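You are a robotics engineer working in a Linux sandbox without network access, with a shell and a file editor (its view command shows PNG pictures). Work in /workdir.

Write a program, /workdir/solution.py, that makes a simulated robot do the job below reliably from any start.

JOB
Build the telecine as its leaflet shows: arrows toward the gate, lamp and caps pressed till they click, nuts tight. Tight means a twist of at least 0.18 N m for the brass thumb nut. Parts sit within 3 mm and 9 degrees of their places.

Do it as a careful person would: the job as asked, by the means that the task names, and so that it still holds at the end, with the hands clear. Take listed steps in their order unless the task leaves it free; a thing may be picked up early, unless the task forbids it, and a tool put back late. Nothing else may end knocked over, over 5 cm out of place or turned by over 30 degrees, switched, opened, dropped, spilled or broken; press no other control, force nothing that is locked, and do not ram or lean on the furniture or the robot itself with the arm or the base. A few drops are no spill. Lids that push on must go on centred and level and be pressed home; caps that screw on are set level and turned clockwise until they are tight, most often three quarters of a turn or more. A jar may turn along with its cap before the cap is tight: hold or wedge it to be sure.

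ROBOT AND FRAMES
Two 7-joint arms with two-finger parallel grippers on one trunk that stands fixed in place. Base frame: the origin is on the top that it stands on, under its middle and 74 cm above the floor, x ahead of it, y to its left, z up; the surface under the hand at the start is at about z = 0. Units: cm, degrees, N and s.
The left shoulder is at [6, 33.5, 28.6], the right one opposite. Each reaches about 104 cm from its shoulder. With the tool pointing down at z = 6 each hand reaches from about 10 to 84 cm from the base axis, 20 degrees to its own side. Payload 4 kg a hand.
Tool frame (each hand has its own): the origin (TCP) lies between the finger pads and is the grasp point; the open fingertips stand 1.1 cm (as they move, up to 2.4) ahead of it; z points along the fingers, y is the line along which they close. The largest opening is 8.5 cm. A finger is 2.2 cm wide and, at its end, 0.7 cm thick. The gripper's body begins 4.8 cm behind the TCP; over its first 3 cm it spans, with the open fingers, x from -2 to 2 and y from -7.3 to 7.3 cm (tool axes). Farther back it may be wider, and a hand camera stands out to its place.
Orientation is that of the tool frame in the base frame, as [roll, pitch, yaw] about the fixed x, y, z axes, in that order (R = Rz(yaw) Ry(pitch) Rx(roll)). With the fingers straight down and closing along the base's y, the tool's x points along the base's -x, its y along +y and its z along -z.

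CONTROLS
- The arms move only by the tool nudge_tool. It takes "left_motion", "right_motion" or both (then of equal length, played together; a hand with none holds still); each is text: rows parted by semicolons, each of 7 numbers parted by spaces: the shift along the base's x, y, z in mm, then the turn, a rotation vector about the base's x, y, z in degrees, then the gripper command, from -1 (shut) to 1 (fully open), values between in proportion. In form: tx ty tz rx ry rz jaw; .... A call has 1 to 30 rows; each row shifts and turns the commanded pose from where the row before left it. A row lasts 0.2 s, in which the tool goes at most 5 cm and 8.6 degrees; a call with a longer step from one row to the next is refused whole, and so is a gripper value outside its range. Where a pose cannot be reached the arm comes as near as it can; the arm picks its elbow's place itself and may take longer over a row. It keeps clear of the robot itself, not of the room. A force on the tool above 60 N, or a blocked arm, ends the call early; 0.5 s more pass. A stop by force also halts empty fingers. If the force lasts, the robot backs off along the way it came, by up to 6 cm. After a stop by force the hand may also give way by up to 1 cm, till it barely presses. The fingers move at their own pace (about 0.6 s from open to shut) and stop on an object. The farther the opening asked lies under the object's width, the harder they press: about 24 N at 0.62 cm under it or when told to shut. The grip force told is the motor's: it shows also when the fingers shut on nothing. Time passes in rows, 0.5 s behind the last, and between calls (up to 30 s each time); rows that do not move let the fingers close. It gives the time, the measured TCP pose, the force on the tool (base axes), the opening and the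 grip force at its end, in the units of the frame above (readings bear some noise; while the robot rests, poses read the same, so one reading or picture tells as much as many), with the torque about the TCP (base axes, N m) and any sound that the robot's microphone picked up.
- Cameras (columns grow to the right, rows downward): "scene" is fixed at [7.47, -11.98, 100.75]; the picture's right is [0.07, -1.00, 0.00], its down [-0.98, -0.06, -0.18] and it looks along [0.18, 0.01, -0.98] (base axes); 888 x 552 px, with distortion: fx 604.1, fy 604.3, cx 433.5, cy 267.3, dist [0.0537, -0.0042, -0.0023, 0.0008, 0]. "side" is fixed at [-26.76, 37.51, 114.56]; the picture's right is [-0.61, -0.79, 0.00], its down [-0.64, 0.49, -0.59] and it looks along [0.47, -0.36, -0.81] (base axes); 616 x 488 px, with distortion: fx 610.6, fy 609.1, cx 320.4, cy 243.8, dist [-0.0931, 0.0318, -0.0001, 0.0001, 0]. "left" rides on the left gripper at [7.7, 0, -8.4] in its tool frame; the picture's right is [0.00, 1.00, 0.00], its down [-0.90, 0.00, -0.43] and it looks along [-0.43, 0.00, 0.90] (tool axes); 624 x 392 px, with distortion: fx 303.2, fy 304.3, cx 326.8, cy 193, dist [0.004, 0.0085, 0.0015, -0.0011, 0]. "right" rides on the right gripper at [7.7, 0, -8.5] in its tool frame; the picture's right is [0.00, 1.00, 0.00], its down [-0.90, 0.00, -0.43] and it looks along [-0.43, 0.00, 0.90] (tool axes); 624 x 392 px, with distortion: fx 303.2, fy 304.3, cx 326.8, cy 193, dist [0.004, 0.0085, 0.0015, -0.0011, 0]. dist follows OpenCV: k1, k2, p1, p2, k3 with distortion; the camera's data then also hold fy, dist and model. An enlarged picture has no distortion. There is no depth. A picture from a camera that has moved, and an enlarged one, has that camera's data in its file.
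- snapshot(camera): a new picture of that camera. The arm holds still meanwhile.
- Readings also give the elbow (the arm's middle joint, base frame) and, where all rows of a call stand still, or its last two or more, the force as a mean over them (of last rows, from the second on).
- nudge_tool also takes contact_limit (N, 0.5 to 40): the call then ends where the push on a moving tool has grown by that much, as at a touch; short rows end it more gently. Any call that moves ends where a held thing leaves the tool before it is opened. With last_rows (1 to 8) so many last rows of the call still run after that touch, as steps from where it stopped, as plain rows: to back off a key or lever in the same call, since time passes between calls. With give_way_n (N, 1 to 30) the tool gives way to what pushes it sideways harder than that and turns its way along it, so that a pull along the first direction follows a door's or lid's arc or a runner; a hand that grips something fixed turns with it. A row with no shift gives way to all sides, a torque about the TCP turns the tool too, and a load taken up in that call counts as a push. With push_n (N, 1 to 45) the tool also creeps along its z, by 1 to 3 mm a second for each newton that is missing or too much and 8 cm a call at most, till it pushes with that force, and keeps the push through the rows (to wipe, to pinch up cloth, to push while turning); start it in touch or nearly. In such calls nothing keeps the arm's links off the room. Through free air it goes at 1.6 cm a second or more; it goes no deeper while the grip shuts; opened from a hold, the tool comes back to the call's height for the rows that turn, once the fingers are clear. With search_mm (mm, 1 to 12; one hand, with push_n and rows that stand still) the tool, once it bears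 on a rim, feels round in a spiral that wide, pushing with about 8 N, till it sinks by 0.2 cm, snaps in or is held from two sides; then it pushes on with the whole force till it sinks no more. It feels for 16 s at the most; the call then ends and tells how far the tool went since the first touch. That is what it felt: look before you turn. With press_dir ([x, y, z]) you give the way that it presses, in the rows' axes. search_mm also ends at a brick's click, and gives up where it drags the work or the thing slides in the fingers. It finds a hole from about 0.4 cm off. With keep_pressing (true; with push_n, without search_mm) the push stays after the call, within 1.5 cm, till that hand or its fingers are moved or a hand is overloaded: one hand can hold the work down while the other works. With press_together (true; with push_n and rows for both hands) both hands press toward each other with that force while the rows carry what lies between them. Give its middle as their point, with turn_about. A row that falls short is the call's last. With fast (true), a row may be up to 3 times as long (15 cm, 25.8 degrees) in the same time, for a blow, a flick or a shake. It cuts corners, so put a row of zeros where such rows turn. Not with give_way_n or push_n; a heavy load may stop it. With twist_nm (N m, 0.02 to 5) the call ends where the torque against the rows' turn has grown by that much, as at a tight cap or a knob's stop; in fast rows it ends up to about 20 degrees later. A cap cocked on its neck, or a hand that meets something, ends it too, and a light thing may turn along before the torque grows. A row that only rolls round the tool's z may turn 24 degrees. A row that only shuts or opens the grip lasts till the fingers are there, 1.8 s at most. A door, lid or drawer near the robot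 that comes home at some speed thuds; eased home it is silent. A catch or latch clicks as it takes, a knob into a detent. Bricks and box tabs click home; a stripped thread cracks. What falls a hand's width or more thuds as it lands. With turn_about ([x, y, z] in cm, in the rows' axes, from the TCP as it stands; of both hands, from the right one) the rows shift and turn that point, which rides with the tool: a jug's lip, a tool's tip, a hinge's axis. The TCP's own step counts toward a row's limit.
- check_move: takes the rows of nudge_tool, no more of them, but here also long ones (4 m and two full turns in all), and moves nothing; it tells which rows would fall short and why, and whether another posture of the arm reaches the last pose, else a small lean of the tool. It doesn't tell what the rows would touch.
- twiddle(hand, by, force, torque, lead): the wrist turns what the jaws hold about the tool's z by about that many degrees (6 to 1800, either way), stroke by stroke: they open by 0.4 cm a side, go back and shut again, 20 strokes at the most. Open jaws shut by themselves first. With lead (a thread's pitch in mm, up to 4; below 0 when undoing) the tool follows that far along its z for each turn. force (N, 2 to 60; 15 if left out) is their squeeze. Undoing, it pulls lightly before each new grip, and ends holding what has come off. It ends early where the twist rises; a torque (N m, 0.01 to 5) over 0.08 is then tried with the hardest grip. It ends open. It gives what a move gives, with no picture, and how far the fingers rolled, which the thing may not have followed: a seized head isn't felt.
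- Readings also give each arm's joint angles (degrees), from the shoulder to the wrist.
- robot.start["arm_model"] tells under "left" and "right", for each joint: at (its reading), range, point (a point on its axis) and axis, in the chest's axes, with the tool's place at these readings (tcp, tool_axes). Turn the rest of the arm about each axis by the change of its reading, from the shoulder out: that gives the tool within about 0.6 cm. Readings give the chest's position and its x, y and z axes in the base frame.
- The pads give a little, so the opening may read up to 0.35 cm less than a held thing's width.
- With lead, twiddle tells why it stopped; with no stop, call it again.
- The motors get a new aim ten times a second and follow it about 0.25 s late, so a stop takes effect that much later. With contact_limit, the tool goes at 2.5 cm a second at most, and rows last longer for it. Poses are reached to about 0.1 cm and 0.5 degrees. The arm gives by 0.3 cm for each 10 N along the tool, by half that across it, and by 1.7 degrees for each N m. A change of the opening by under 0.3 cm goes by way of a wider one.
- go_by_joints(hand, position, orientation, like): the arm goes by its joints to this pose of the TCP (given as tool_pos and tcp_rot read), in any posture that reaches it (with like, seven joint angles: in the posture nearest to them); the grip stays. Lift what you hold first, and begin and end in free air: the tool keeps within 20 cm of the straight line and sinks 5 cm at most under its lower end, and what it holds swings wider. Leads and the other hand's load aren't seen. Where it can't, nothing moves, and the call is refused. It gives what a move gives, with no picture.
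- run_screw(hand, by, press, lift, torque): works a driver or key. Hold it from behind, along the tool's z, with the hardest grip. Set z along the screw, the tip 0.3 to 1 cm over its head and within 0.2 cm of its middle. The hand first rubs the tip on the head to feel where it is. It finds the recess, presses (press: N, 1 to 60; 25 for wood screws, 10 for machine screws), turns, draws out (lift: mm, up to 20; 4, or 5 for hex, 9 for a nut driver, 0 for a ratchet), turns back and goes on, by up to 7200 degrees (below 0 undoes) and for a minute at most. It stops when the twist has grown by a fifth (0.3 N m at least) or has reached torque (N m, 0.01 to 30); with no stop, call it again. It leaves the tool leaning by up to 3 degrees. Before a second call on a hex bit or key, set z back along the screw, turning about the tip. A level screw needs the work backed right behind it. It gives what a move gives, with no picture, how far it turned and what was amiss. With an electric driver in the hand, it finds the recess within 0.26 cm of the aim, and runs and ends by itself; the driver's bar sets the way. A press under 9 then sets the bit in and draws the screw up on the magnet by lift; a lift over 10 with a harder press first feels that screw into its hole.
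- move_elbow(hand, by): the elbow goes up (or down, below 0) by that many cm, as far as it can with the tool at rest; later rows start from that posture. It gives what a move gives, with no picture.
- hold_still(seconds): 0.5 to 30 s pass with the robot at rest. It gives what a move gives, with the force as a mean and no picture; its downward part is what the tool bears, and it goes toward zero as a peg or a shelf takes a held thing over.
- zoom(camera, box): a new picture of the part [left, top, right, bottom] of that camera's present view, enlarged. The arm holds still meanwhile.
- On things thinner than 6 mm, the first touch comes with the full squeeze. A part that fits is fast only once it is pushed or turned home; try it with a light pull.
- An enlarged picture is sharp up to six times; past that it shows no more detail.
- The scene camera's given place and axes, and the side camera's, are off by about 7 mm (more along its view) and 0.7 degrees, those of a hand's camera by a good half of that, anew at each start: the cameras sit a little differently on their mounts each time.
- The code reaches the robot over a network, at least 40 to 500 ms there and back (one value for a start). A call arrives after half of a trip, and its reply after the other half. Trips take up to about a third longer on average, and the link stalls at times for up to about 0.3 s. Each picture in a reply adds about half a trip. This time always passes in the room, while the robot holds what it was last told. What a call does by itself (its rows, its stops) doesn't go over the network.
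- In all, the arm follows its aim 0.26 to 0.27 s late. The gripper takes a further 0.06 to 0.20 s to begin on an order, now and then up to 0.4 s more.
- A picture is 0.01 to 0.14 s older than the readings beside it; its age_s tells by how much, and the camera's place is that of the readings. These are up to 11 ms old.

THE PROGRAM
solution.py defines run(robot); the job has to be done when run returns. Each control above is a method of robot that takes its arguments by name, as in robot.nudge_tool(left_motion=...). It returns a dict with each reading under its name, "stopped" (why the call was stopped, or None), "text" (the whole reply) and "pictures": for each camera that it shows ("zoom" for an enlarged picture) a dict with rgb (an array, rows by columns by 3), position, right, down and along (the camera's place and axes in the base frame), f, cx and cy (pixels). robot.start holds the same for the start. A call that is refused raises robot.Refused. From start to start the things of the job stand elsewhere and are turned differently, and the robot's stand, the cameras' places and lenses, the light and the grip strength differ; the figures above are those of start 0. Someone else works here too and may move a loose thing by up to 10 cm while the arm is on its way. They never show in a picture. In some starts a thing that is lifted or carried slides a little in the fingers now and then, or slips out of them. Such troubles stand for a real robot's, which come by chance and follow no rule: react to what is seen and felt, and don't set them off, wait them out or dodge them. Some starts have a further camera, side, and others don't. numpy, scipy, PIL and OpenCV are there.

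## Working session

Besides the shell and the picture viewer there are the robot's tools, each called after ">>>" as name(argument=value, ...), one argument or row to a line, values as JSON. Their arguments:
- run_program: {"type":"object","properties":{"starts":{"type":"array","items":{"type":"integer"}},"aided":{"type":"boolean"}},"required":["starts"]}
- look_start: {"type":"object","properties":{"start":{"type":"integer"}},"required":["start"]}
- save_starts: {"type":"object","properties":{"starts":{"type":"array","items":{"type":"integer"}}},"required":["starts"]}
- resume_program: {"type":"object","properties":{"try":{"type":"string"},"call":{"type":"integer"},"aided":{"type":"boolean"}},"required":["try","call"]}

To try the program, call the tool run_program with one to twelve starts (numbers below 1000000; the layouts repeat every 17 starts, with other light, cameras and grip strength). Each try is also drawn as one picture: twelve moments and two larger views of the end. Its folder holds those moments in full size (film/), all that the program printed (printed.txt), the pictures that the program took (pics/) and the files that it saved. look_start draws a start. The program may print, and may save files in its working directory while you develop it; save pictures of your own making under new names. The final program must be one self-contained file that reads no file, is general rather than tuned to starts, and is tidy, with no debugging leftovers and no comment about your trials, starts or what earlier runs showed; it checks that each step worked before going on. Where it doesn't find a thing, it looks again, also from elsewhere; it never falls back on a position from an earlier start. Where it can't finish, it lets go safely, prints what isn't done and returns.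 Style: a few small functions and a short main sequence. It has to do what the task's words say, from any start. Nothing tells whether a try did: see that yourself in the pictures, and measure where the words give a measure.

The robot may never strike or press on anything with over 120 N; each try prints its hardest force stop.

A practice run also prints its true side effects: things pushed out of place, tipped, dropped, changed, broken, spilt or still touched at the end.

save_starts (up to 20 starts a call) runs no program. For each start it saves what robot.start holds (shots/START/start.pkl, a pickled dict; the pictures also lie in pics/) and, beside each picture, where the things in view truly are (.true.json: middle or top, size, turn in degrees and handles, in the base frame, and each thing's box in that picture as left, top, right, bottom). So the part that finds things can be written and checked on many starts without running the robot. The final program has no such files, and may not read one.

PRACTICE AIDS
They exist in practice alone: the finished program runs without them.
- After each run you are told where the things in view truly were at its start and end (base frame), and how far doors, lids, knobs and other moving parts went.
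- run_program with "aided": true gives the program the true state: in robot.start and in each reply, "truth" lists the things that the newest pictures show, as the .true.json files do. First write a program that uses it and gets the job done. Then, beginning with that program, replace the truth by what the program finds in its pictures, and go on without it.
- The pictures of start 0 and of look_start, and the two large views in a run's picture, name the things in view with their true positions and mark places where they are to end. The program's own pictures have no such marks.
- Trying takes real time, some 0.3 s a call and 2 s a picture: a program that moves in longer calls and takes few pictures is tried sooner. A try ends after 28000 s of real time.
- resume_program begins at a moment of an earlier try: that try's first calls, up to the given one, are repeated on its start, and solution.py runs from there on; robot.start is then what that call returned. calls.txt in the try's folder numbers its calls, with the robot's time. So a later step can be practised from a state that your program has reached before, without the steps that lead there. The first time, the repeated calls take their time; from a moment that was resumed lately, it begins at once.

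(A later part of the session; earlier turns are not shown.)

>>> run_program(
  starts=[139,140,141,142,146,152,156,158,157,163,150,137],
  aided=true,
)

```text
start 139: the program ran to its end; ended at 901 s after 392 calls; force stops 0; side effects: none; picture: runs/021_start139/film.png
truly, at the start (base frame, cm): telecine base middle [36.1, -16.6, 4.1], turned 89.0 degrees; white guide roller middle [24.6, 19.6, 1.2], turned -130.0 degrees; orange cleaning roller middle [24.5, -43.8, 1.2], turned 43.0 degrees; steel sprocket middle [20.4, 6.4, 1.2], turned 15.0 degrees; white guide roller middle [14.3, 15.6, 1.2], turned -48.0 degrees; orange cleaning roller middle [17.5, -21.1, 1.2], turned -5.0 degrees; steel sprocket middle [19.0, 1.0, 1.2], turned -100.0 degrees; red film gate middle [48.2, -2.7, 2.0], turned 108.0 degrees; green lens block middle [18.8, -46.7, 1.6], turned -5.0 degrees; black roller cap middle [35.3, -33.2, 0.8], turned 8.0 degrees; brass thumb nut middle [11.9, -9.6, 0.7], turned 52.0 degrees; black roller cap middle [20.8, -29.0, 0.8], turned 45.0 degrees; brass thumb nut middle [48.2, 10.8, 0.7], turned -137.0 degrees; telecine leaflet middle [62.9, -13.6, 13.3], turned -91.0 degrees; black trackball ring middle [42.0, 29.5, 0.9], turned 90.0 degrees; white trackball ring middle [33.0, 29.5, 0.9], turned 90.0 degrees
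truly, at the end (base frame, cm): telecine base middle [36.1, -16.6, 4.1], turned 89.0 degrees; white guide roller middle [24.6, 19.6, 1.2], turned -130.0 degrees; orange cleaning roller middle [24.5, -43.8, 1.2], turned 43.0 degrees; steel sprocket middle [38.1, -10.3, 5.7], turned -1.0 degrees; white guide roller middle [14.3, 15.6, 1.2], turned -48.0 degrees; orange cleaning roller middle [17.5, -21.1, 1.2], turned -5.0 degrees; steel sprocket middle [37.8, -23.0, 5.7], turned 179.0 degrees; red film gate middle [36.1, -16.7, 6.2], turned 89.0 degrees; green lens block middle [40.5, -16.7, 5.8], turned 88.0 degrees; black roller cap middle [35.3, -33.2, 0.8], turned 8.0 degrees; brass thumb nut middle [38.1, -10.3, 7.6], turned 74.0 degrees; black roller cap middle [20.8, -29.0, 0.8], turned 45.0 degrees; brass thumb nut middle [37.8, -22.9, 7.6], turned -176.0 degrees; blue lamp block middle [5.9, -43.5, 1.6], turned -174.0 degrees; tripod pan bar middle [23.1, -81.1, 37.6], turned to 0.0 degrees (shut -30.0, open 30.0); tripod pan base middle [25.0, -85.0, 32.0], turned to 0.0 degrees (shut -90.0, open 90.0)
truly, parts that move: tripod pan bar turns from -30 (shut) to 30 (open) degrees: 0 at the start, 0 to 0 on the way, 0 at the end; tripod pan base turns from -90 (shut) to 90 (open) degrees: 0 at the start, 0 to 0 on the way, 0 at the end
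[289] Setback: the fingers missed the green lens block.
[348] Setback: the right hand does not reach down there.
[354] Setback: no hand can take the blue lamp block.
[360] Setback: no hand can take the blue lamp block.
[366] Setback: no hand can take the blue lamp block.
[372] Setback: no hand can take the blue lamp block.
[378] Setback: no hand can take the blue lamp block.
[384] Setback: no hand can take the blue lamp block.
[390] Setback: no hand can take the blue lamp block.
[392] Not fitted: blue lamp block, orange cleaning roller, orange cleaning roller, black roller cap, black roller cap, white guide roller, white guide roller.
[392] END t 900.6 wall 1460 cpu 57

start 140: the program ran to its end; ended at 1304 s after 639 calls; force stops 0; side effects: none; picture: runs/021_start140/film.png
truly, at the start (base frame, cm): telecine base middle [31.7, -21.8, 4.1], turned -86.0 degrees; white guide roller middle [15.0, -29.5, 1.2], turned 28.0 degrees; orange cleaning roller middle [8.6, -48.3, 1.2], turned 26.0 degrees; steel sprocket middle [45.3, -41.2, 1.2], turned -4.0 degrees; white guide roller middle [42.7, -2.3, 1.2], turned 10.0 degrees; orange cleaning roller middle [48.0, -54.1, 1.2], turned 82.0 degrees; steel sprocket middle [10.2, -0.8, 1.2], turned 90.0 degrees; red film gate middle [17.6, 3.2, 2.0], turned 127.0 degrees; green lens block middle [17.4, -37.8, 1.6], turned 117.0 degrees; black roller cap middle [48.1, -23.2, 0.8], turned -80.0 degrees; brass thumb nut middle [31.2, 2.3, 0.7], turned -35.0 degrees; black roller cap middle [12.2, -23.5, 0.8], turned -137.0 degrees; brass thumb nut middle [50.9, 6.0, 0.7], turned -167.0 degrees; blue lamp block middle [22.0, -49.1, 1.6], turned -6.0 degrees; telecine leaflet middle [63.1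, -23.4, 13.3], turned -89.0 degrees; white trackball ring middle [33.0, 19.5, 0.9], turned 90.0 degrees
truly, at the end (base frame, cm): telecine base middle [31.7, -21.8, 4.1], turned -86.0 degrees; white guide roller middle [25.5, -11.0, 5.7], turned 52.0 degrees; orange cleaning roller middle [36.6, -31.1, 5.7], turned 93.0 degrees; steel sprocket middle [29.5, -15.6, 5.7], turned 94.0 degrees; white guide roller middle [27.2, -33.4, 5.7], turned -26.0 degrees; orange cleaning roller middle [35.2, -11.8, 5.7], turned 150.0 degrees; steel sprocket middle [30.4, -28.2, 5.7], turned 94.0 degrees; red film gate middle [31.7, -21.8, 6.2], turned 95.0 degrees; green lens block middle [27.3, -22.1, 5.8], turned -86.0 degrees; black roller cap middle [35.2, -11.8, 7.8], turned -88.0 degrees; brass thumb nut middle [29.5, -15.6, 7.6], turned -74.0 degrees; black roller cap middle [36.6, -31.1, 7.8], turned -119.0 degrees; brass thumb nut middle [30.4, -28.2, 7.6], turned 141.0 degrees; blue lamp block middle [36.1, -21.4, 5.8], turned -86.0 degrees; grading console case middle [31.5, 41.0, 2.3], turned -90.0 degrees
[639] The telecine is built.
[639] END t 1303.8 wall 2039 cpu 71

start 141: the program ran to its end; ended at 1206 s after 601 calls; force stops 0; side effects: none; picture: runs/021_start141/film.png
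truly, at the start (base frame, cm): telecine base middle [37.3, -38.8, 4.1], turned 178.0 degrees; white guide roller middle [14.4, -27.8, 1.2], turned 25.0 degrees; orange cleaning roller middle [8.5, -42.6, 1.2], turned -168.0 degrees; steel sprocket middle [22.8, -20.0, 1.2], turned -157.0 degrees; white guide roller middle [28.7, -24.8, 1.2], turned 42.0 degrees; orange cleaning roller middle [9.3, -56.0, 1.2], turned 142.0 degrees; steel sprocket middle [12.4, -21.4, 1.2], turned -83.0 degrees; red film gate middle [40.9, 0.1, 2.0], turned -41.0 degrees; green lens block middle [29.5, -59.9, 1.6], turned -79.0 degrees; black roller cap middle [24.3, -65.3, 0.8], turned 160.0 degrees; brass thumb nut middle [42.7, -24.2, 0.7], turned 10.0 degrees; black roller cap middle [14.0, -41.9, 0.8], turned 68.0 degrees; brass thumb nut middle [48.7, -24.5, 0.7], turned -36.0 degrees; blue lamp block middle [47.2, -54.4, 1.6], turned 110.0 degrees; tripod pan bar middle [23.1, -101.2, 37.6], turned to 0.0 degrees (shut -30.0, open 30.0); black trackball ring middle [42.0, 9.5, 0.9], turned 90.0 degrees
truly, at the end (base frame, cm): telecine base middle [37.2, -38.8, 4.1], turned 178.0 degrees; white guide roller middle [48.6, -33.8, 5.7], turned 139.0 degrees; orange cleaning roller middle [27.4, -42.7, 5.7], turned -50.0 degrees; steel sprocket middle [43.6, -37.2, 5.7], turned 88.0 degrees; white guide roller middle [26.2, -33.1, 5.7], turned 0.0 degrees; orange cleaning roller middle [46.8, -43.3, 5.7], turned 161.0 degrees; steel sprocket middle [31.0, -36.8, 5.7], turned 178.0 degrees; red film gate middle [37.3, -38.8, 6.2], turned -2.0 degrees; green lens block middle [37.4, -34.4, 5.8], turned 178.0 degrees; black roller cap middle [46.8, -43.3, 7.8], turned -161.0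 degrees; brass thumb nut middle [31.0, -36.8, 7.6], turned -32.0 degrees; black roller cap middle [27.4, -42.7, 7.8], turned 96.0 degrees; brass thumb nut middle [43.6, -37.2, 7.6], turned -100.0 degrees; blue lamp block middle [37.1, -43.2, 5.8], turned 179.0 degrees; trackball middle [38.5, 52.0, 2.5], turned -90.0 degrees; trackball middle [31.5, 52.0, 2.5], turned -90.0 degrees
truly, parts that move: tripod pan bar turns from -30 (shut) to 30 (open) degrees: 0 at the start, 0 to 0 on the way, 0 at the end
[601] The telecine is built.
[601] END t 1206.2 wall 1943 cpu 63

start 142: the program ran to its end; ended at 1248 s after 638 calls; force stops 0; side effects: none; picture: runs/021_start142/film.png
truly, at the start (base frame, cm): telecine base middle [20.2, 1.9, 4.1], turned -92.0 degrees; white guide roller middle [34.0, -3.2, 1.2], turned -174.0 degrees; orange cleaning roller middle [8.4, -23.0, 1.2], turned 56.0 degrees; steel sprocket middle [29.5, 26.5, 1.2], turned -81.0 degrees; white guide roller middle [33.8, 8.6, 1.2], turned -108.0 degrees; orange cleaning roller middle [15.7, -35.0, 1.2], turned 32.0 degrees; steel sprocket middle [25.9, -16.3, 1.2], turned 124.0 degrees; red film gate middle [22.4, 20.2, 2.0], turned -117.0 degrees; green lens block middle [16.0, -18.4, 1.6], turned 18.0 degrees; black roller cap middle [24.2, -22.3, 0.8], turned -4.0 degrees; brass thumb nut middle [5.5, 12.3, 0.7], turned 158.0 degrees; black roller cap middle [27.5, -28.4, 0.8], turned 122.0 degrees; brass thumb nut middle [34.6, 14.3, 0.7], turned 168.0 degrees; blue lamp block middle [38.2, -15.3, 1.6], turned 157.0 degrees; telecine leaflet middle [55.7, 8.3, 13.3], turned -90.0 degrees; black trackball ring middle [32.0, 39.5, 0.9], turned 90.0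 degrees
truly, at the end (base frame, cm): telecine base middle [20.2, 1.9, 4.1], turned -92.0 degrees; white guide roller middle [14.3, -9.1, 5.7], turned -148.0 degrees; orange cleaning roller middle [23.9, -8.0, 5.7], turned -2.0 degrees; steel sprocket middle [18.7, 8.2, 5.7], turned -93.0 degrees; white guide roller middle [15.2, 13.3, 5.7], turned -79.0 degrees; orange cleaning roller middle [24.7, 11.4, 5.7], turned -1.0 degrees; steel sprocket middle [18.1, -4.3, 5.7], turned 177.0 degrees; red film gate middle [20.2, 1.9, 6.2], turned -92.0 degrees; green lens block middle [15.7, 2.1, 5.8], turned -92.0 degrees; black roller cap middle [24.0, -8.0, 7.8], turned 1.0 degrees; brass thumb nut middle [18.1, -4.3, 7.6], turned 91.0 degrees; black roller cap middle [24.7, 11.4, 7.9], turned 166.0 degrees; brass thumb nut middle [18.6, 8.3, 7.6], turned -175.0 degrees; blue lamp block middle [24.6, 1.7, 5.8], turned -92.0 degrees; tripod pan bar middle [13.1, -71.2, 37.6], turned to 0.0 degrees (shut -30.0, open 30.0); grading console leaflet middle [52.8, 61.0, 13.3], turned -90.0 degrees
truly, parts that move: tripod pan bar turns from -30 (shut) to 30 (open) degrees: 0 at the start, 0 to 0 on the way, 0 at the end
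[600] Setback: the fingers missed the white guide roller.
[638] The telecine is built.
[638] END t 1248.4 wall 2062 cpu 75

start 146: the program ran to its end; ended at 1202 s after 681 calls; force stops 0; side effects: none; picture: runs/021_start146/film.png
truly, at the start (base frame, cm): telecine base middle [29.8, -13.0, 4.1], turned 92.0 degrees; white guide roller middle [46.4, -12.2, 1.2], turned -5.0 degrees; orange cleaning roller middle [44.1, -25.4, 1.2], turned 160.0 degrees; steel sprocket middle [9.1, -2.3, 1.2], turned 6.0 degrees; white guide roller middle [19.1, 10.4, 1.2], turned 97.0 degrees; orange cleaning roller middle [35.4, -45.1, 1.2], turned -140.0 degrees; steel sprocket middle [39.7, 6.0, 1.2], turned 111.0 degrees; red film gate middle [48.3, 6.1, 2.0], turned 2.0 degrees; green lens block middle [46.3, -30.7, 1.6], turned -179.0 degrees; black roller cap middle [38.3, -32.8, 0.8], turned -57.0 degrees; brass thumb nut middle [25.2, 8.1, 0.7], turned 168.0 degrees; black roller cap middle [7.2, -43.8, 0.8], turned -167.0 degrees; brass thumb nut middle [9.5, -13.0, 0.7], turned 19.0 degrees; blue lamp block middle [33.3, -38.2, 1.6], turned -7.0 degrees; telecine leaflet middle [64.1, -11.9, 13.3], turned -87.0 degrees; tripod pan bar middle [23.1, -81.1, 37.6], turned to 0.0 degrees (shut -30.0, open 30.0)
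truly, at the end (base frame, cm): telecine base middle [29.8, -13.0, 4.1], turned 92.0 degrees; white guide roller middle [34.8, -1.6, 5.7], turned 13.0 degrees; orange cleaning roller middle [25.3, -3.4, 5.7], turned -153.0 degrees; steel sprocket middle [31.8, -19.2, 5.7], turned 1.0 degrees; white guide roller middle [35.5, -24.0, 5.7], turned 28.0 degrees; orange cleaning roller middle [25.9, -22.8, 5.7], turned 176.0 degrees; steel sprocket middle [31.4, -6.6, 5.7], turned 92.0 degrees; red film gate middle [29.7, -12.9, 6.2], turned 92.0 degrees; green lens block middle [34.1, -12.9, 5.8], turned 92.0 degrees; black roller cap middle [25.2, -3.4, 7.8], turned -7.0 degrees; brass thumb nut middle [31.8, -19.2, 7.6], turned 111.0 degrees; black roller cap middle [25.9, -22.8, 7.8], turned -68.0 degrees; brass thumb nut middle [31.4, -6.6, 7.6], turned 19.0 degrees; blue lamp block middle [25.4, -13.1, 5.8], turned 92.0 degrees; tripod pan bar middle [23.1, -81.1, 37.6], turned to 0.0 degrees (shut -30.0, open 30.0); tripod pan base middle [25.0, -85.0, 32.0], turned to 0.0 degrees (shut -90.0, open 90.0)
truly, parts that move: tripod pan bar turns from -30 (shut) to 30 (open) degrees: 0 at the start, 0 to 0 on the way, 0 at the end; tripod pan base turns from -90 (shut) to 90 (open) degrees: 0 at the start, 0 to 0 on the way, 0 at the end
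[34] Setback: the fingers missed the steel sprocket.
[508] Setback: the right hand does not reach down there.
[681] The telecine is built.
[681] END t 1201.7 wall 1967 cpu 75

start 152: the program ran to its end; ended at 1170 s after 595 calls; force stops 0; side effects: none; picture: runs/021_start152/film.png
truly, at the start (base frame, cm): telecine base middle [31.5, -3.0, 4.1], turned -90.0 degrees; white guide roller middle [44.9, 11.0, 1.2], turned 48.0 degrees; orange cleaning roller middle [44.5, -17.5, 1.2], turned 46.0 degrees; steel sprocket middle [11.5, -2.2, 1.2], turned -77.0 degrees; white guide roller middle [17.1, 17.1, 1.2], turned -11.0 degrees; orange cleaning roller middle [18.8, -14.9, 1.2], turned -178.0 degrees; steel sprocket middle [18.0, -5.1, 1.2], turned -124.0 degrees; red film gate middle [47.0, -8.8, 2.0], turned 15.0 degrees; green lens block middle [39.7, -29.3, 1.6], turned -165.0 degrees; black roller cap middle [31.5, -30.1, 0.8], turned -80.0 degrees; brass thumb nut middle [42.6, 26.2, 0.7], turned 34.0 degrees; black roller cap middle [39.3, -23.9, 0.8], turned 154.0 degrees; brass thumb nut middle [26.3, 14.2, 0.7], turned 69.0 degrees; blue lamp block middle [20.7, -20.7, 1.6], turned 142.0 degrees; telecine leaflet middle [63.4, -8.8, 13.3], turned -96.0 degrees; black trackball ring middle [42.0, 39.5, 0.9], turned 90.0 degrees
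truly, at the end (base frame, cm): telecine base middle [31.5, -3.0, 4.1], turned -90.0 degrees; white guide roller middle [26.1, 8.2, 5.7], turned 22.0 degrees; orange cleaning roller middle [35.7, 6.7, 5.7], turned 81.0 degrees; steel sprocket middle [29.7, -9.3, 5.7], turned -90.0 degrees; white guide roller middle [26.1, -14.2, 5.7], turned -50.0 degrees; orange cleaning roller middle [35.7, -12.7, 5.7], turned -157.0 degrees; steel sprocket middle [29.7, 3.3, 5.7], turned 180.0 degrees; red film gate middle [31.5, -2.9, 6.2], turned 90.0 degrees; green lens block middle [27.1, -3.0, 5.8], turned -90.0 degrees; black roller cap middle [35.7, 6.7, 7.8], turned -29.0 degrees; brass thumb nut middle [29.7, -9.3, 7.6], turned -41.0 degrees; black roller cap middle [35.7, -12.7, 7.8], turned 166.0 degrees; brass thumb nut middle [29.7, 3.3, 7.6], turned 42.0 degrees; blue lamp block middle [35.9, -3.0, 5.8], turned -90.0 degrees; tripod pan bar middle [23.1, -71.1, 37.6], turned to 0.0 degrees (shut -30.0, open 30.0); tripod pan base middle [25.0, -75.0, 32.0], turned to 0.0 degrees (shut -90.0, open 90.0)
truly, parts that move: tripod pan bar turns from -30 (shut) to 30 (open) degrees: 0 at the start, 0 to 0 on the way, 0 at the end; tripod pan base turns from -90 (shut) to 90 (open) degrees: 0 at the start, 0 to 0 on the way, 0 at the end
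[595] The telecine is built.
[595] END t 1169.4 wall 1886 cpu 57

start 156: the program ran to its end; ended at 1016 s after 441 calls; force stops 0; side effects: none; picture: runs/021_start156/film.png
truly, at the start (base frame, cm): telecine base middle [36.1, -16.6, 4.1], turned 89.0 degrees; white guide roller middle [24.6, 19.6, 1.2], turned -130.0 degrees; orange cleaning roller middle [24.5, -43.8, 1.2], turned 43.0 degrees; steel sprocket middle [20.4, 6.4, 1.2], turned 15.0 degrees; white guide roller middle [14.3, 15.6, 1.2], turned -48.0 degrees; orange cleaning roller middle [17.5, -21.1, 1.2], turned -5.0 degrees; steel sprocket middle [19.0, 1.0, 1.2], turned -100.0 degrees; red film gate middle [48.2, -2.7, 2.0], turned 108.0 degrees; green lens block middle [18.8, -46.7, 1.6], turned -5.0 degrees; black roller cap middle [35.3, -33.2, 0.8], turned 8.0 degrees; brass thumb nut middle [11.9, -9.6, 0.7], turned 52.0 degrees; black roller cap middle [20.8, -29.0, 0.8], turned 45.0 degrees; brass thumb nut middle [48.2, 10.8, 0.7], turned -137.0 degrees; blue lamp block middle [5.9, -43.5, 1.6], turned -174.0 degrees; telecine leaflet middle [62.9, -13.6, 13.3], turned -91.0 degrees; black trackball ring middle [42.0, 29.5, 0.9], turned 90.0 degrees
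truly, at the end (base frame, cm): telecine base middle [36.1, -16.6, 4.1], turned 89.0 degrees; white guide roller middle [24.6, 19.6, 1.2], turned -130.0 degrees; orange cleaning roller middle [24.5, -43.8, 1.2], turned 43.0 degrees; steel sprocket middle [38.1, -10.4, 5.7], turned -2.0 degrees; white guide roller middle [14.3, 15.6, 1.2], turned -48.0 degrees; orange cleaning roller middle [17.5, -21.1, 1.2], turned -5.0 degrees; steel sprocket middle [37.8, -23.0, 5.7], turned 179.0 degrees; red film gate middle [36.1, -16.6, 6.2], turned 89.0 degrees; green lens block middle [14.8, -39.2, 1.3], turned -129.0 degrees; black roller cap middle [35.3, -33.2, 0.8], turned 8.0 degrees; brass thumb nut middle [37.8, -23.0, 7.6], turned -10.0 degrees; black roller cap middle [20.8, -29.0, 0.8], turned 45.0 degrees; brass thumb nut middle [38.1, -10.4, 7.6], turned -172.0 degrees; blue lamp block middle [5.9, -43.5, 1.6], turned -174.0 degrees; tripod pan bar middle [23.1, -81.1, 37.6], turned to 0.0 degrees (shut -30.0, open 30.0); grading console case middle [31.5, 51.0, 2.3], turned -90.0 degrees
truly, parts that move: tripod pan bar turns from -30 (shut) to 30 (open) degrees: 0 at the start, 0 to 0 on the way, 0 at the end
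[161] Setback: the brass thumb nut has slipped out.
[317] Setback: the green lens block has slipped out.
[346] Setback: the green lens block has slipped out.
[366] Setback: the left hand does not reach down there.
[380] Setback: the left hand does not reach down there.
[394] Setback: the left hand does not reach down there.
[413] Setback: the left arm found no way.
[421] Setback: no hand can take the green lens block.
[427] Setback: no hand can take the green lens block.
[433] Setback: no hand can take the green lens block.
[439] Setback: no hand can take the green lens block.
[441] Not fitted: green lens block, blue lamp block, orange cleaning roller, orange cleaning roller, black roller cap, black roller cap, white guide roller, white guide roller.
[441] END t 1015.8 wall 1589 cpu 85

start 158: the program ran to its end; ended at 1401 s after 769 calls; force stops 0; side effects: none; picture: runs/021_start158/film.png
truly, at the start (base frame, cm): telecine base middle [37.3, -38.8, 4.1], turned 178.0 degrees; white guide roller middle [14.4, -27.8, 1.2], turned 25.0 degrees; orange cleaning roller middle [8.5, -42.6, 1.2], turned -168.0 degrees; steel sprocket middle [22.8, -20.0, 1.2], turned -157.0 degrees; white guide roller middle [28.7, -24.8, 1.2], turned 42.0 degrees; orange cleaning roller middle [9.3, -56.0, 1.2], turned 142.0 degrees; steel sprocket middle [12.4, -21.4, 1.2], turned -83.0 degrees; red film gate middle [40.9, 0.1, 2.0], turned -41.0 degrees; green lens block middle [29.5, -59.9, 1.6], turned -79.0 degrees; black roller cap middle [24.4, -65.3, 0.8], turned 160.0 degrees; brass thumb nut middle [42.7, -24.2, 0.7], turned 10.0 degrees; black roller cap middle [14.0, -41.9, 0.8], turned 68.0 degrees; brass thumb nut middle [48.7, -24.5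, 0.7], turned -36.0 degrees; blue lamp block middle [47.3, -54.4, 1.6], turned 110.0 degrees; black trackball ring middle [42.0, 9.5, 0.9], turned 90.0 degrees; tripod pan bar middle [23.1, -101.1, 37.6], turned to 0.0 degrees (shut -30.0, open 30.0)
truly, at the end (base frame, cm): telecine base middle [37.3, -38.8, 4.1], turned 178.0 degrees; white guide roller middle [26.2, -33.1, 5.7], turned -34.0 degrees; orange cleaning roller middle [46.8, -43.3, 5.7], turned 9.0 degrees; steel sprocket middle [43.6, -37.2, 5.7], turned 178.0 degrees; white guide roller middle [48.6, -33.7, 5.7], turned -11.0 degrees; orange cleaning roller middle [27.4, -42.8, 5.7], turned -159.0 degrees; steel sprocket middle [31.0, -36.9, 5.7], turned 178.0 degrees; red film gate middle [37.2, -38.9, 6.2], turned -2.0 degrees; green lens block middle [37.4, -34.4, 5.8], turned 178.0 degrees; black roller cap middle [27.4, -42.7, 7.8], turned 149.0 degrees; brass thumb nut middle [43.6, -37.2, 7.6], turned -12.0 degrees; black roller cap middle [46.8, -43.3, 7.9], turned 10.0 degrees; brass thumb nut middle [31.0, -36.8, 7.6], turned -13.0 degrees; blue lamp block middle [37.1, -43.2, 5.8], turned 178.0 degrees; trackball middle [31.5, 52.0, 2.5], turned -90.0 degrees
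truly, parts that move: tripod pan bar turns from -30 (shut) to 30 (open) degrees: 0 at the start, 0 to 0 on the way, 0 at the end
[33] Setback: the fingers missed the steel sprocket.
[535] Setback: the black roller cap has shifted in the fingers.
[600] Setback: the white guide roller has slipped out.
[629] Setback: the right arm found no way.
[769] The telecine is built.
[769] END t 1401.4 wall 2320 cpu 94

start 157: the program ran to its end; ended at 1193 s after 626 calls; force stops 0; side effects: none; picture: runs/021_start157/film.png
truly, at the start (base frame, cm): telecine base middle [31.7, -21.8, 4.1], turned -86.0 degrees; white guide roller middle [15.0, -29.5, 1.2], turned 28.0 degrees; orange cleaning roller middle [8.6, -48.3, 1.2], turned 26.0 degrees; steel sprocket middle [45.3, -41.2, 1.2], turned -4.0 degrees; white guide roller middle [42.7, -2.3, 1.2], turned 10.0 degrees; orange cleaning roller middle [48.0, -54.1, 1.2], turned 82.0 degrees; steel sprocket middle [10.2, -0.8, 1.2], turned 90.0 degrees; red film gate middle [17.6, 3.2, 2.0], turned 127.0 degrees; green lens block middle [17.4, -37.8, 1.6], turned 117.0 degrees; black roller cap middle [48.1, -23.2, 0.8], turned -80.0 degrees; brass thumb nut middle [31.2, 2.3, 0.7], turned -35.0 degrees; black roller cap middle [12.2, -23.5, 0.8], turned -137.0 degrees; brass thumb nut middle [50.9, 6.0, 0.7], turned -167.0 degrees; blue lamp block middle [22.0, -49.1, 1.6], turned -6.0 degrees; telecine leaflet middle [63.1, -23.4, 13.3], turned -89.0 degrees; black trackball ring middle [42.0, 19.5, 0.9], turned 90.0 degrees
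truly, at the end (base frame, cm): telecine base middle [31.7, -21.8, 4.1], turned -86.0 degrees; white guide roller middle [25.5, -11.0, 5.7], turned 49.0 degrees; orange cleaning roller middle [36.7, -31.2, 5.7], turned 17.0 degrees; steel sprocket middle [30.4, -28.2, 5.7], turned 94.0 degrees; white guide roller middle [27.1, -33.3, 5.7], turned -25.0 degrees; orange cleaning roller middle [35.2, -11.8, 5.7], turned 147.0 degrees; steel sprocket middle [29.5, -15.6, 5.7], turned 94.0 degrees; red film gate middle [31.8, -21.8, 6.2], turned 94.0 degrees; green lens block middle [27.3, -22.1, 5.8], turned -86.0 degrees; black roller cap middle [36.6, -31.1, 7.8], turned -113.0 degrees; brass thumb nut middle [29.5, -15.6, 7.6], turned -81.0 degrees; black roller cap middle [35.2, -11.8, 7.9], turned -117.0 degrees; brass thumb nut middle [30.4, -28.2, 7.6], turned 137.0 degrees; blue lamp block middle [36.1, -21.4, 5.8], turned -86.0 degrees; grading console case middle [31.5, 41.0, 2.3], turned -90.0 degrees
[626] The telecine is built.
[626] END t 1193.2 wall 1961 cpu 69

start 163: the program ran to its end; ended at 1135 s after 651 calls; force stops 0; side effects: none; picture: runs/021_start163/film.png
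truly, at the start (base frame, cm): telecine base middle [29.8, -13.0, 4.1], turned 92.0 degrees; white guide roller middle [46.4, -12.2, 1.2], turned -5.0 degrees; orange cleaning roller middle [44.1, -25.4, 1.2], turned 160.0 degrees; steel sprocket middle [9.1, -2.3, 1.2], turned 6.0 degrees; white guide roller middle [19.1, 10.4, 1.2], turned 97.0 degrees; orange cleaning roller middle [35.4, -45.1, 1.2], turned -140.0 degrees; steel sprocket middle [39.7, 6.0, 1.2], turned 111.0 degrees; red film gate middle [48.3, 6.1, 2.0], turned 2.0 degrees; green lens block middle [46.3, -30.7, 1.6], turned -179.0 degrees; black roller cap middle [38.3, -32.8, 0.8], turned -57.0 degrees; brass thumb nut middle [25.2, 8.1, 0.7], turned 167.0 degrees; black roller cap middle [7.2, -43.8, 0.8], turned -167.0 degrees; brass thumb nut middle [9.5, -13.1, 0.7], turned 19.0 degrees; blue lamp block middle [33.3, -38.2, 1.6], turned -7.0 degrees; telecine leaflet middle [64.1, -11.9, 13.3], turned -87.0 degrees; tripod pan bar middle [23.1, -81.2, 37.6], turned to 0.0 degrees (shut -30.0, open 30.0)
truly, at the end (base frame, cm): telecine base middle [29.8, -13.0, 4.1], turned 92.0 degrees; white guide roller middle [34.8, -1.6, 5.7], turned 16.0 degrees; orange cleaning roller middle [25.2, -3.5, 5.7], turned -152.0 degrees; steel sprocket middle [31.3, -6.6, 5.7], turned 2.0 degrees; white guide roller middle [35.6, -24.1, 5.7], turned 38.0 degrees; orange cleaning roller middle [25.9, -22.9, 5.7], turned 178.0 degrees; steel sprocket middle [31.8, -19.2, 5.7], turned 92.0 degrees; red film gate middle [29.8, -13.1, 6.2], turned -88.0 degrees; green lens block middle [34.2, -12.9, 5.8], turned 92.0 degrees; black roller cap middle [25.3, -3.5, 7.8], turned -3.0 degrees; brass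 thumb nut middle [31.4, -6.7, 7.6], turned 134.0 degrees; black roller cap middle [25.9, -22.9, 7.8], turned -31.0 degrees; brass thumb nut middle [31.8, -19.3, 7.6], turned 18.0 degrees; blue lamp block middle [25.4, -13.2, 5.8], turned 92.0 degrees; tripod pan bar middle [23.1, -81.2, 37.6], turned to 0.0 degrees (shut -30.0, open 30.0); tripod pan base middle [25.0, -85.0, 32.0], turned to 0.0 degrees (shut -90.0, open 90.0)
truly, parts that move: tripod pan bar turns from -30 (shut) to 30 (open) degrees: 0 at the start, 0 to 0 on the way, 0 at the end; tripod pan base turns from -90 (shut) to 90 (open) degrees: 0 at the start, 0 to 0 on the way, 0 at the end
[472] Setback: the right hand does not reach down there.
[651] The telecine is built.
[651] END t 1135.1 wall 1842 cpu 67

start 150: the program ran to its end; ended at 1299 s after 669 calls; force stops 0; side effects: none; picture: runs/021_start150/film.png
truly, at the start (base frame, cm): telecine base middle [25.5, -6.4, 4.1], turned -92.0 degrees; white guide roller middle [10.5, -11.4, 1.2], turned 154.0 degrees; orange cleaning roller middle [37.1, -38.5, 1.2], turned 120.0 degrees; steel sprocket middle [41.1, 5.0, 1.2], turned 157.0 degrees; white guide roller middle [42.9, -3.9, 1.2], turned 93.0 degrees; orange cleaning roller middle [17.0, -34.4, 1.2], turned 173.0 degrees; steel sprocket middle [10.5, 19.0, 1.2], turned -3.0 degrees; red film gate middle [16.8, 15.3, 2.0], turned 36.0 degrees; green lens block middle [39.4, -13.9, 1.6], turned 171.0 degrees; black roller cap middle [29.1, -28.3, 0.8], turned -40.0 degrees; brass thumb nut middle [38.8, 11.7, 0.7], turned 17.0 degrees; black roller cap middle [5.2, -22.4, 0.8], turned 58.0 degrees; brass thumb nut middle [29.3, 26.2, 0.7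], turned -124.0 degrees; blue lamp block middle [24.7, -32.9, 1.6], turned -19.0 degrees; telecine leaflet middle [58.7, -9.3, 13.3], turned -90.0 degrees; black trackball ring middle [37.0, 34.5, 0.9], turned 90.0 degrees
truly, at the end (base frame, cm): telecine base middle [25.5, -6.4, 4.1], turned -92.0 degrees; white guide roller middle [20.5, 5.0, 5.7], turned -177.0 degrees; orange cleaning roller middle [30.0, 3.1, 5.7], turned 50.0 degrees; steel sprocket middle [23.6, -12.6, 5.7], turned 178.0 degrees; white guide roller middle [19.8, -17.4, 5.7], turned 75.0 degrees; orange cleaning roller middle [29.4, -16.2, 5.7], turned -170.0 degrees; steel sprocket middle [23.9, -0.1, 5.7], turned -5.0 degrees; red film gate middle [25.6, -6.5, 6.2], turned 89.0 degrees; green lens block middle [21.2, -6.3, 5.8], turned -91.0 degrees; black roller cap middle [29.5, -16.2, 7.8], turned -9.0 degrees; brass thumb nut middle [23.9, -0.1, 7.6], turned 19.0 degrees; black roller cap middle [30.0, 3.2, 7.8], turned 47.0 degrees; brass thumb nut middle [23.6, -12.7, 7.6], turned 176.0 degrees; blue lamp block middle [29.9, -6.5, 5.8], turned -92.0 degrees; tripod pan bar middle [18.1, -76.1, 37.6], turned to 0.0 degrees (shut -30.0, open 30.0); tripod pan base middle [20.0, -80.0, 32.0], turned to 0.0 degrees (shut -90.0, open 90.0)
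truly, parts that move: tripod pan bar turns from -30 (shut) to 30 (open) degrees: 0 at the start, 0 to 0 on the way, 0 at the end; tripod pan base turns from -90 (shut) to 90 (open) degrees: 0 at the start, 0 to 0 on the way, 0 at the end
[249] Setback: the red film gate has slipped out.
[386] Setback: the orange cleaning roller has slipped out.
[669] The telecine is built.
[669] END t 1298.5 wall 2040 cpu 83

start 137: the program ran to its end; ended at 1237 s after 623 calls; force stops 0; side effects: none; picture: runs/021_start137/film.png
truly, at the start (base frame, cm): telecine base middle [30.5, -9.0, 4.1], turned -4.0 degrees; white guide roller middle [2.2, 13.3, 1.2], turned 91.0 degrees; orange cleaning roller middle [38.8, -30.5, 1.2], turned 118.0 degrees; steel sprocket middle [41.4, 24.0, 1.2], turned -121.0 degrees; white guide roller middle [51.7, 28.0, 1.2], turned -140.0 degrees; orange cleaning roller middle [28.1, 10.8, 1.2], turned -50.0 degrees; steel sprocket middle [23.7, 3.7, 1.2], turned 162.0 degrees; red film gate middle [41.4, 17.0, 2.0], turned -68.0 degrees; green lens block middle [42.8, -23.7, 1.6], turned 167.0 degrees; black roller cap middle [22.0, -37.2, 0.8], turned -83.0 degrees; brass thumb nut middle [17.8, 4.5, 0.7], turned 137.0 degrees; black roller cap middle [2.6, -12.7, 0.8], turned -147.0 degrees; brass thumb nut middle [37.4, 4.7, 0.7], turned -132.0 degrees; blue lamp block middle [30.4, -23.2, 1.6], turned 138.0 degrees; telecine leaflet middle [62.4, 2.0, 13.3], turned -96.0 degrees; black trackball ring middle [42.0, 39.5, 0.9], turned 90.0 degrees
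truly, at the end (base frame, cm): telecine base middle [30.5, -9.0, 4.1], turned -4.0 degrees; white guide roller middle [19.0, -13.6, 5.7], turned 65.0 degrees; orange cleaning roller middle [40.4, -5.4, 5.7], turned 175.0 degrees; steel sprocket middle [24.0, -10.3, 5.7], turned 177.0 degrees; white guide roller middle [41.3, -15.1, 5.7], turned -173.0 degrees; orange cleaning roller middle [21.1, -4.2, 5.7], turned -40.0 degrees; steel sprocket middle [36.7, -11.2, 5.7], turned 176.0 degrees; red film gate middle [30.5, -8.9, 6.2], turned -4.0 degrees; green lens block middle [30.1, -13.4, 5.8], turned -4.0 degrees; black roller cap middle [40.4, -5.4, 7.8], turned -55.0 degrees; brass thumb nut middle [24.1, -10.4, 7.6], turned 117.0 degrees; black roller cap middle [21.1, -4.1, 7.8], turned -120.0 degrees; brass thumb nut middle [36.6, -11.2, 7.6], turned -166.0 degrees; blue lamp block middle [30.8, -4.6, 5.8], turned -3.0 degrees; tripod pan bar middle [23.1, -71.1, 37.6], turned to 0.0 degrees (shut -30.0, open 30.0); tripod pan base middle [25.0, -75.0, 32.0], turned to 0.0 degrees (shut -90.0, open 90.0)
truly, parts that move: tripod pan bar turns from -30 (shut) to 30 (open) degrees: 0 at the start, 0 to 0 on the way, 0 at the end; tripod pan base turns from -90 (shut) to 90 (open) degrees: 0 at the start, 0 to 0 on the way, 0 at the end
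[623] The telecine is built.
[623] END t 1236.8 wall 2102 cpu 70
```

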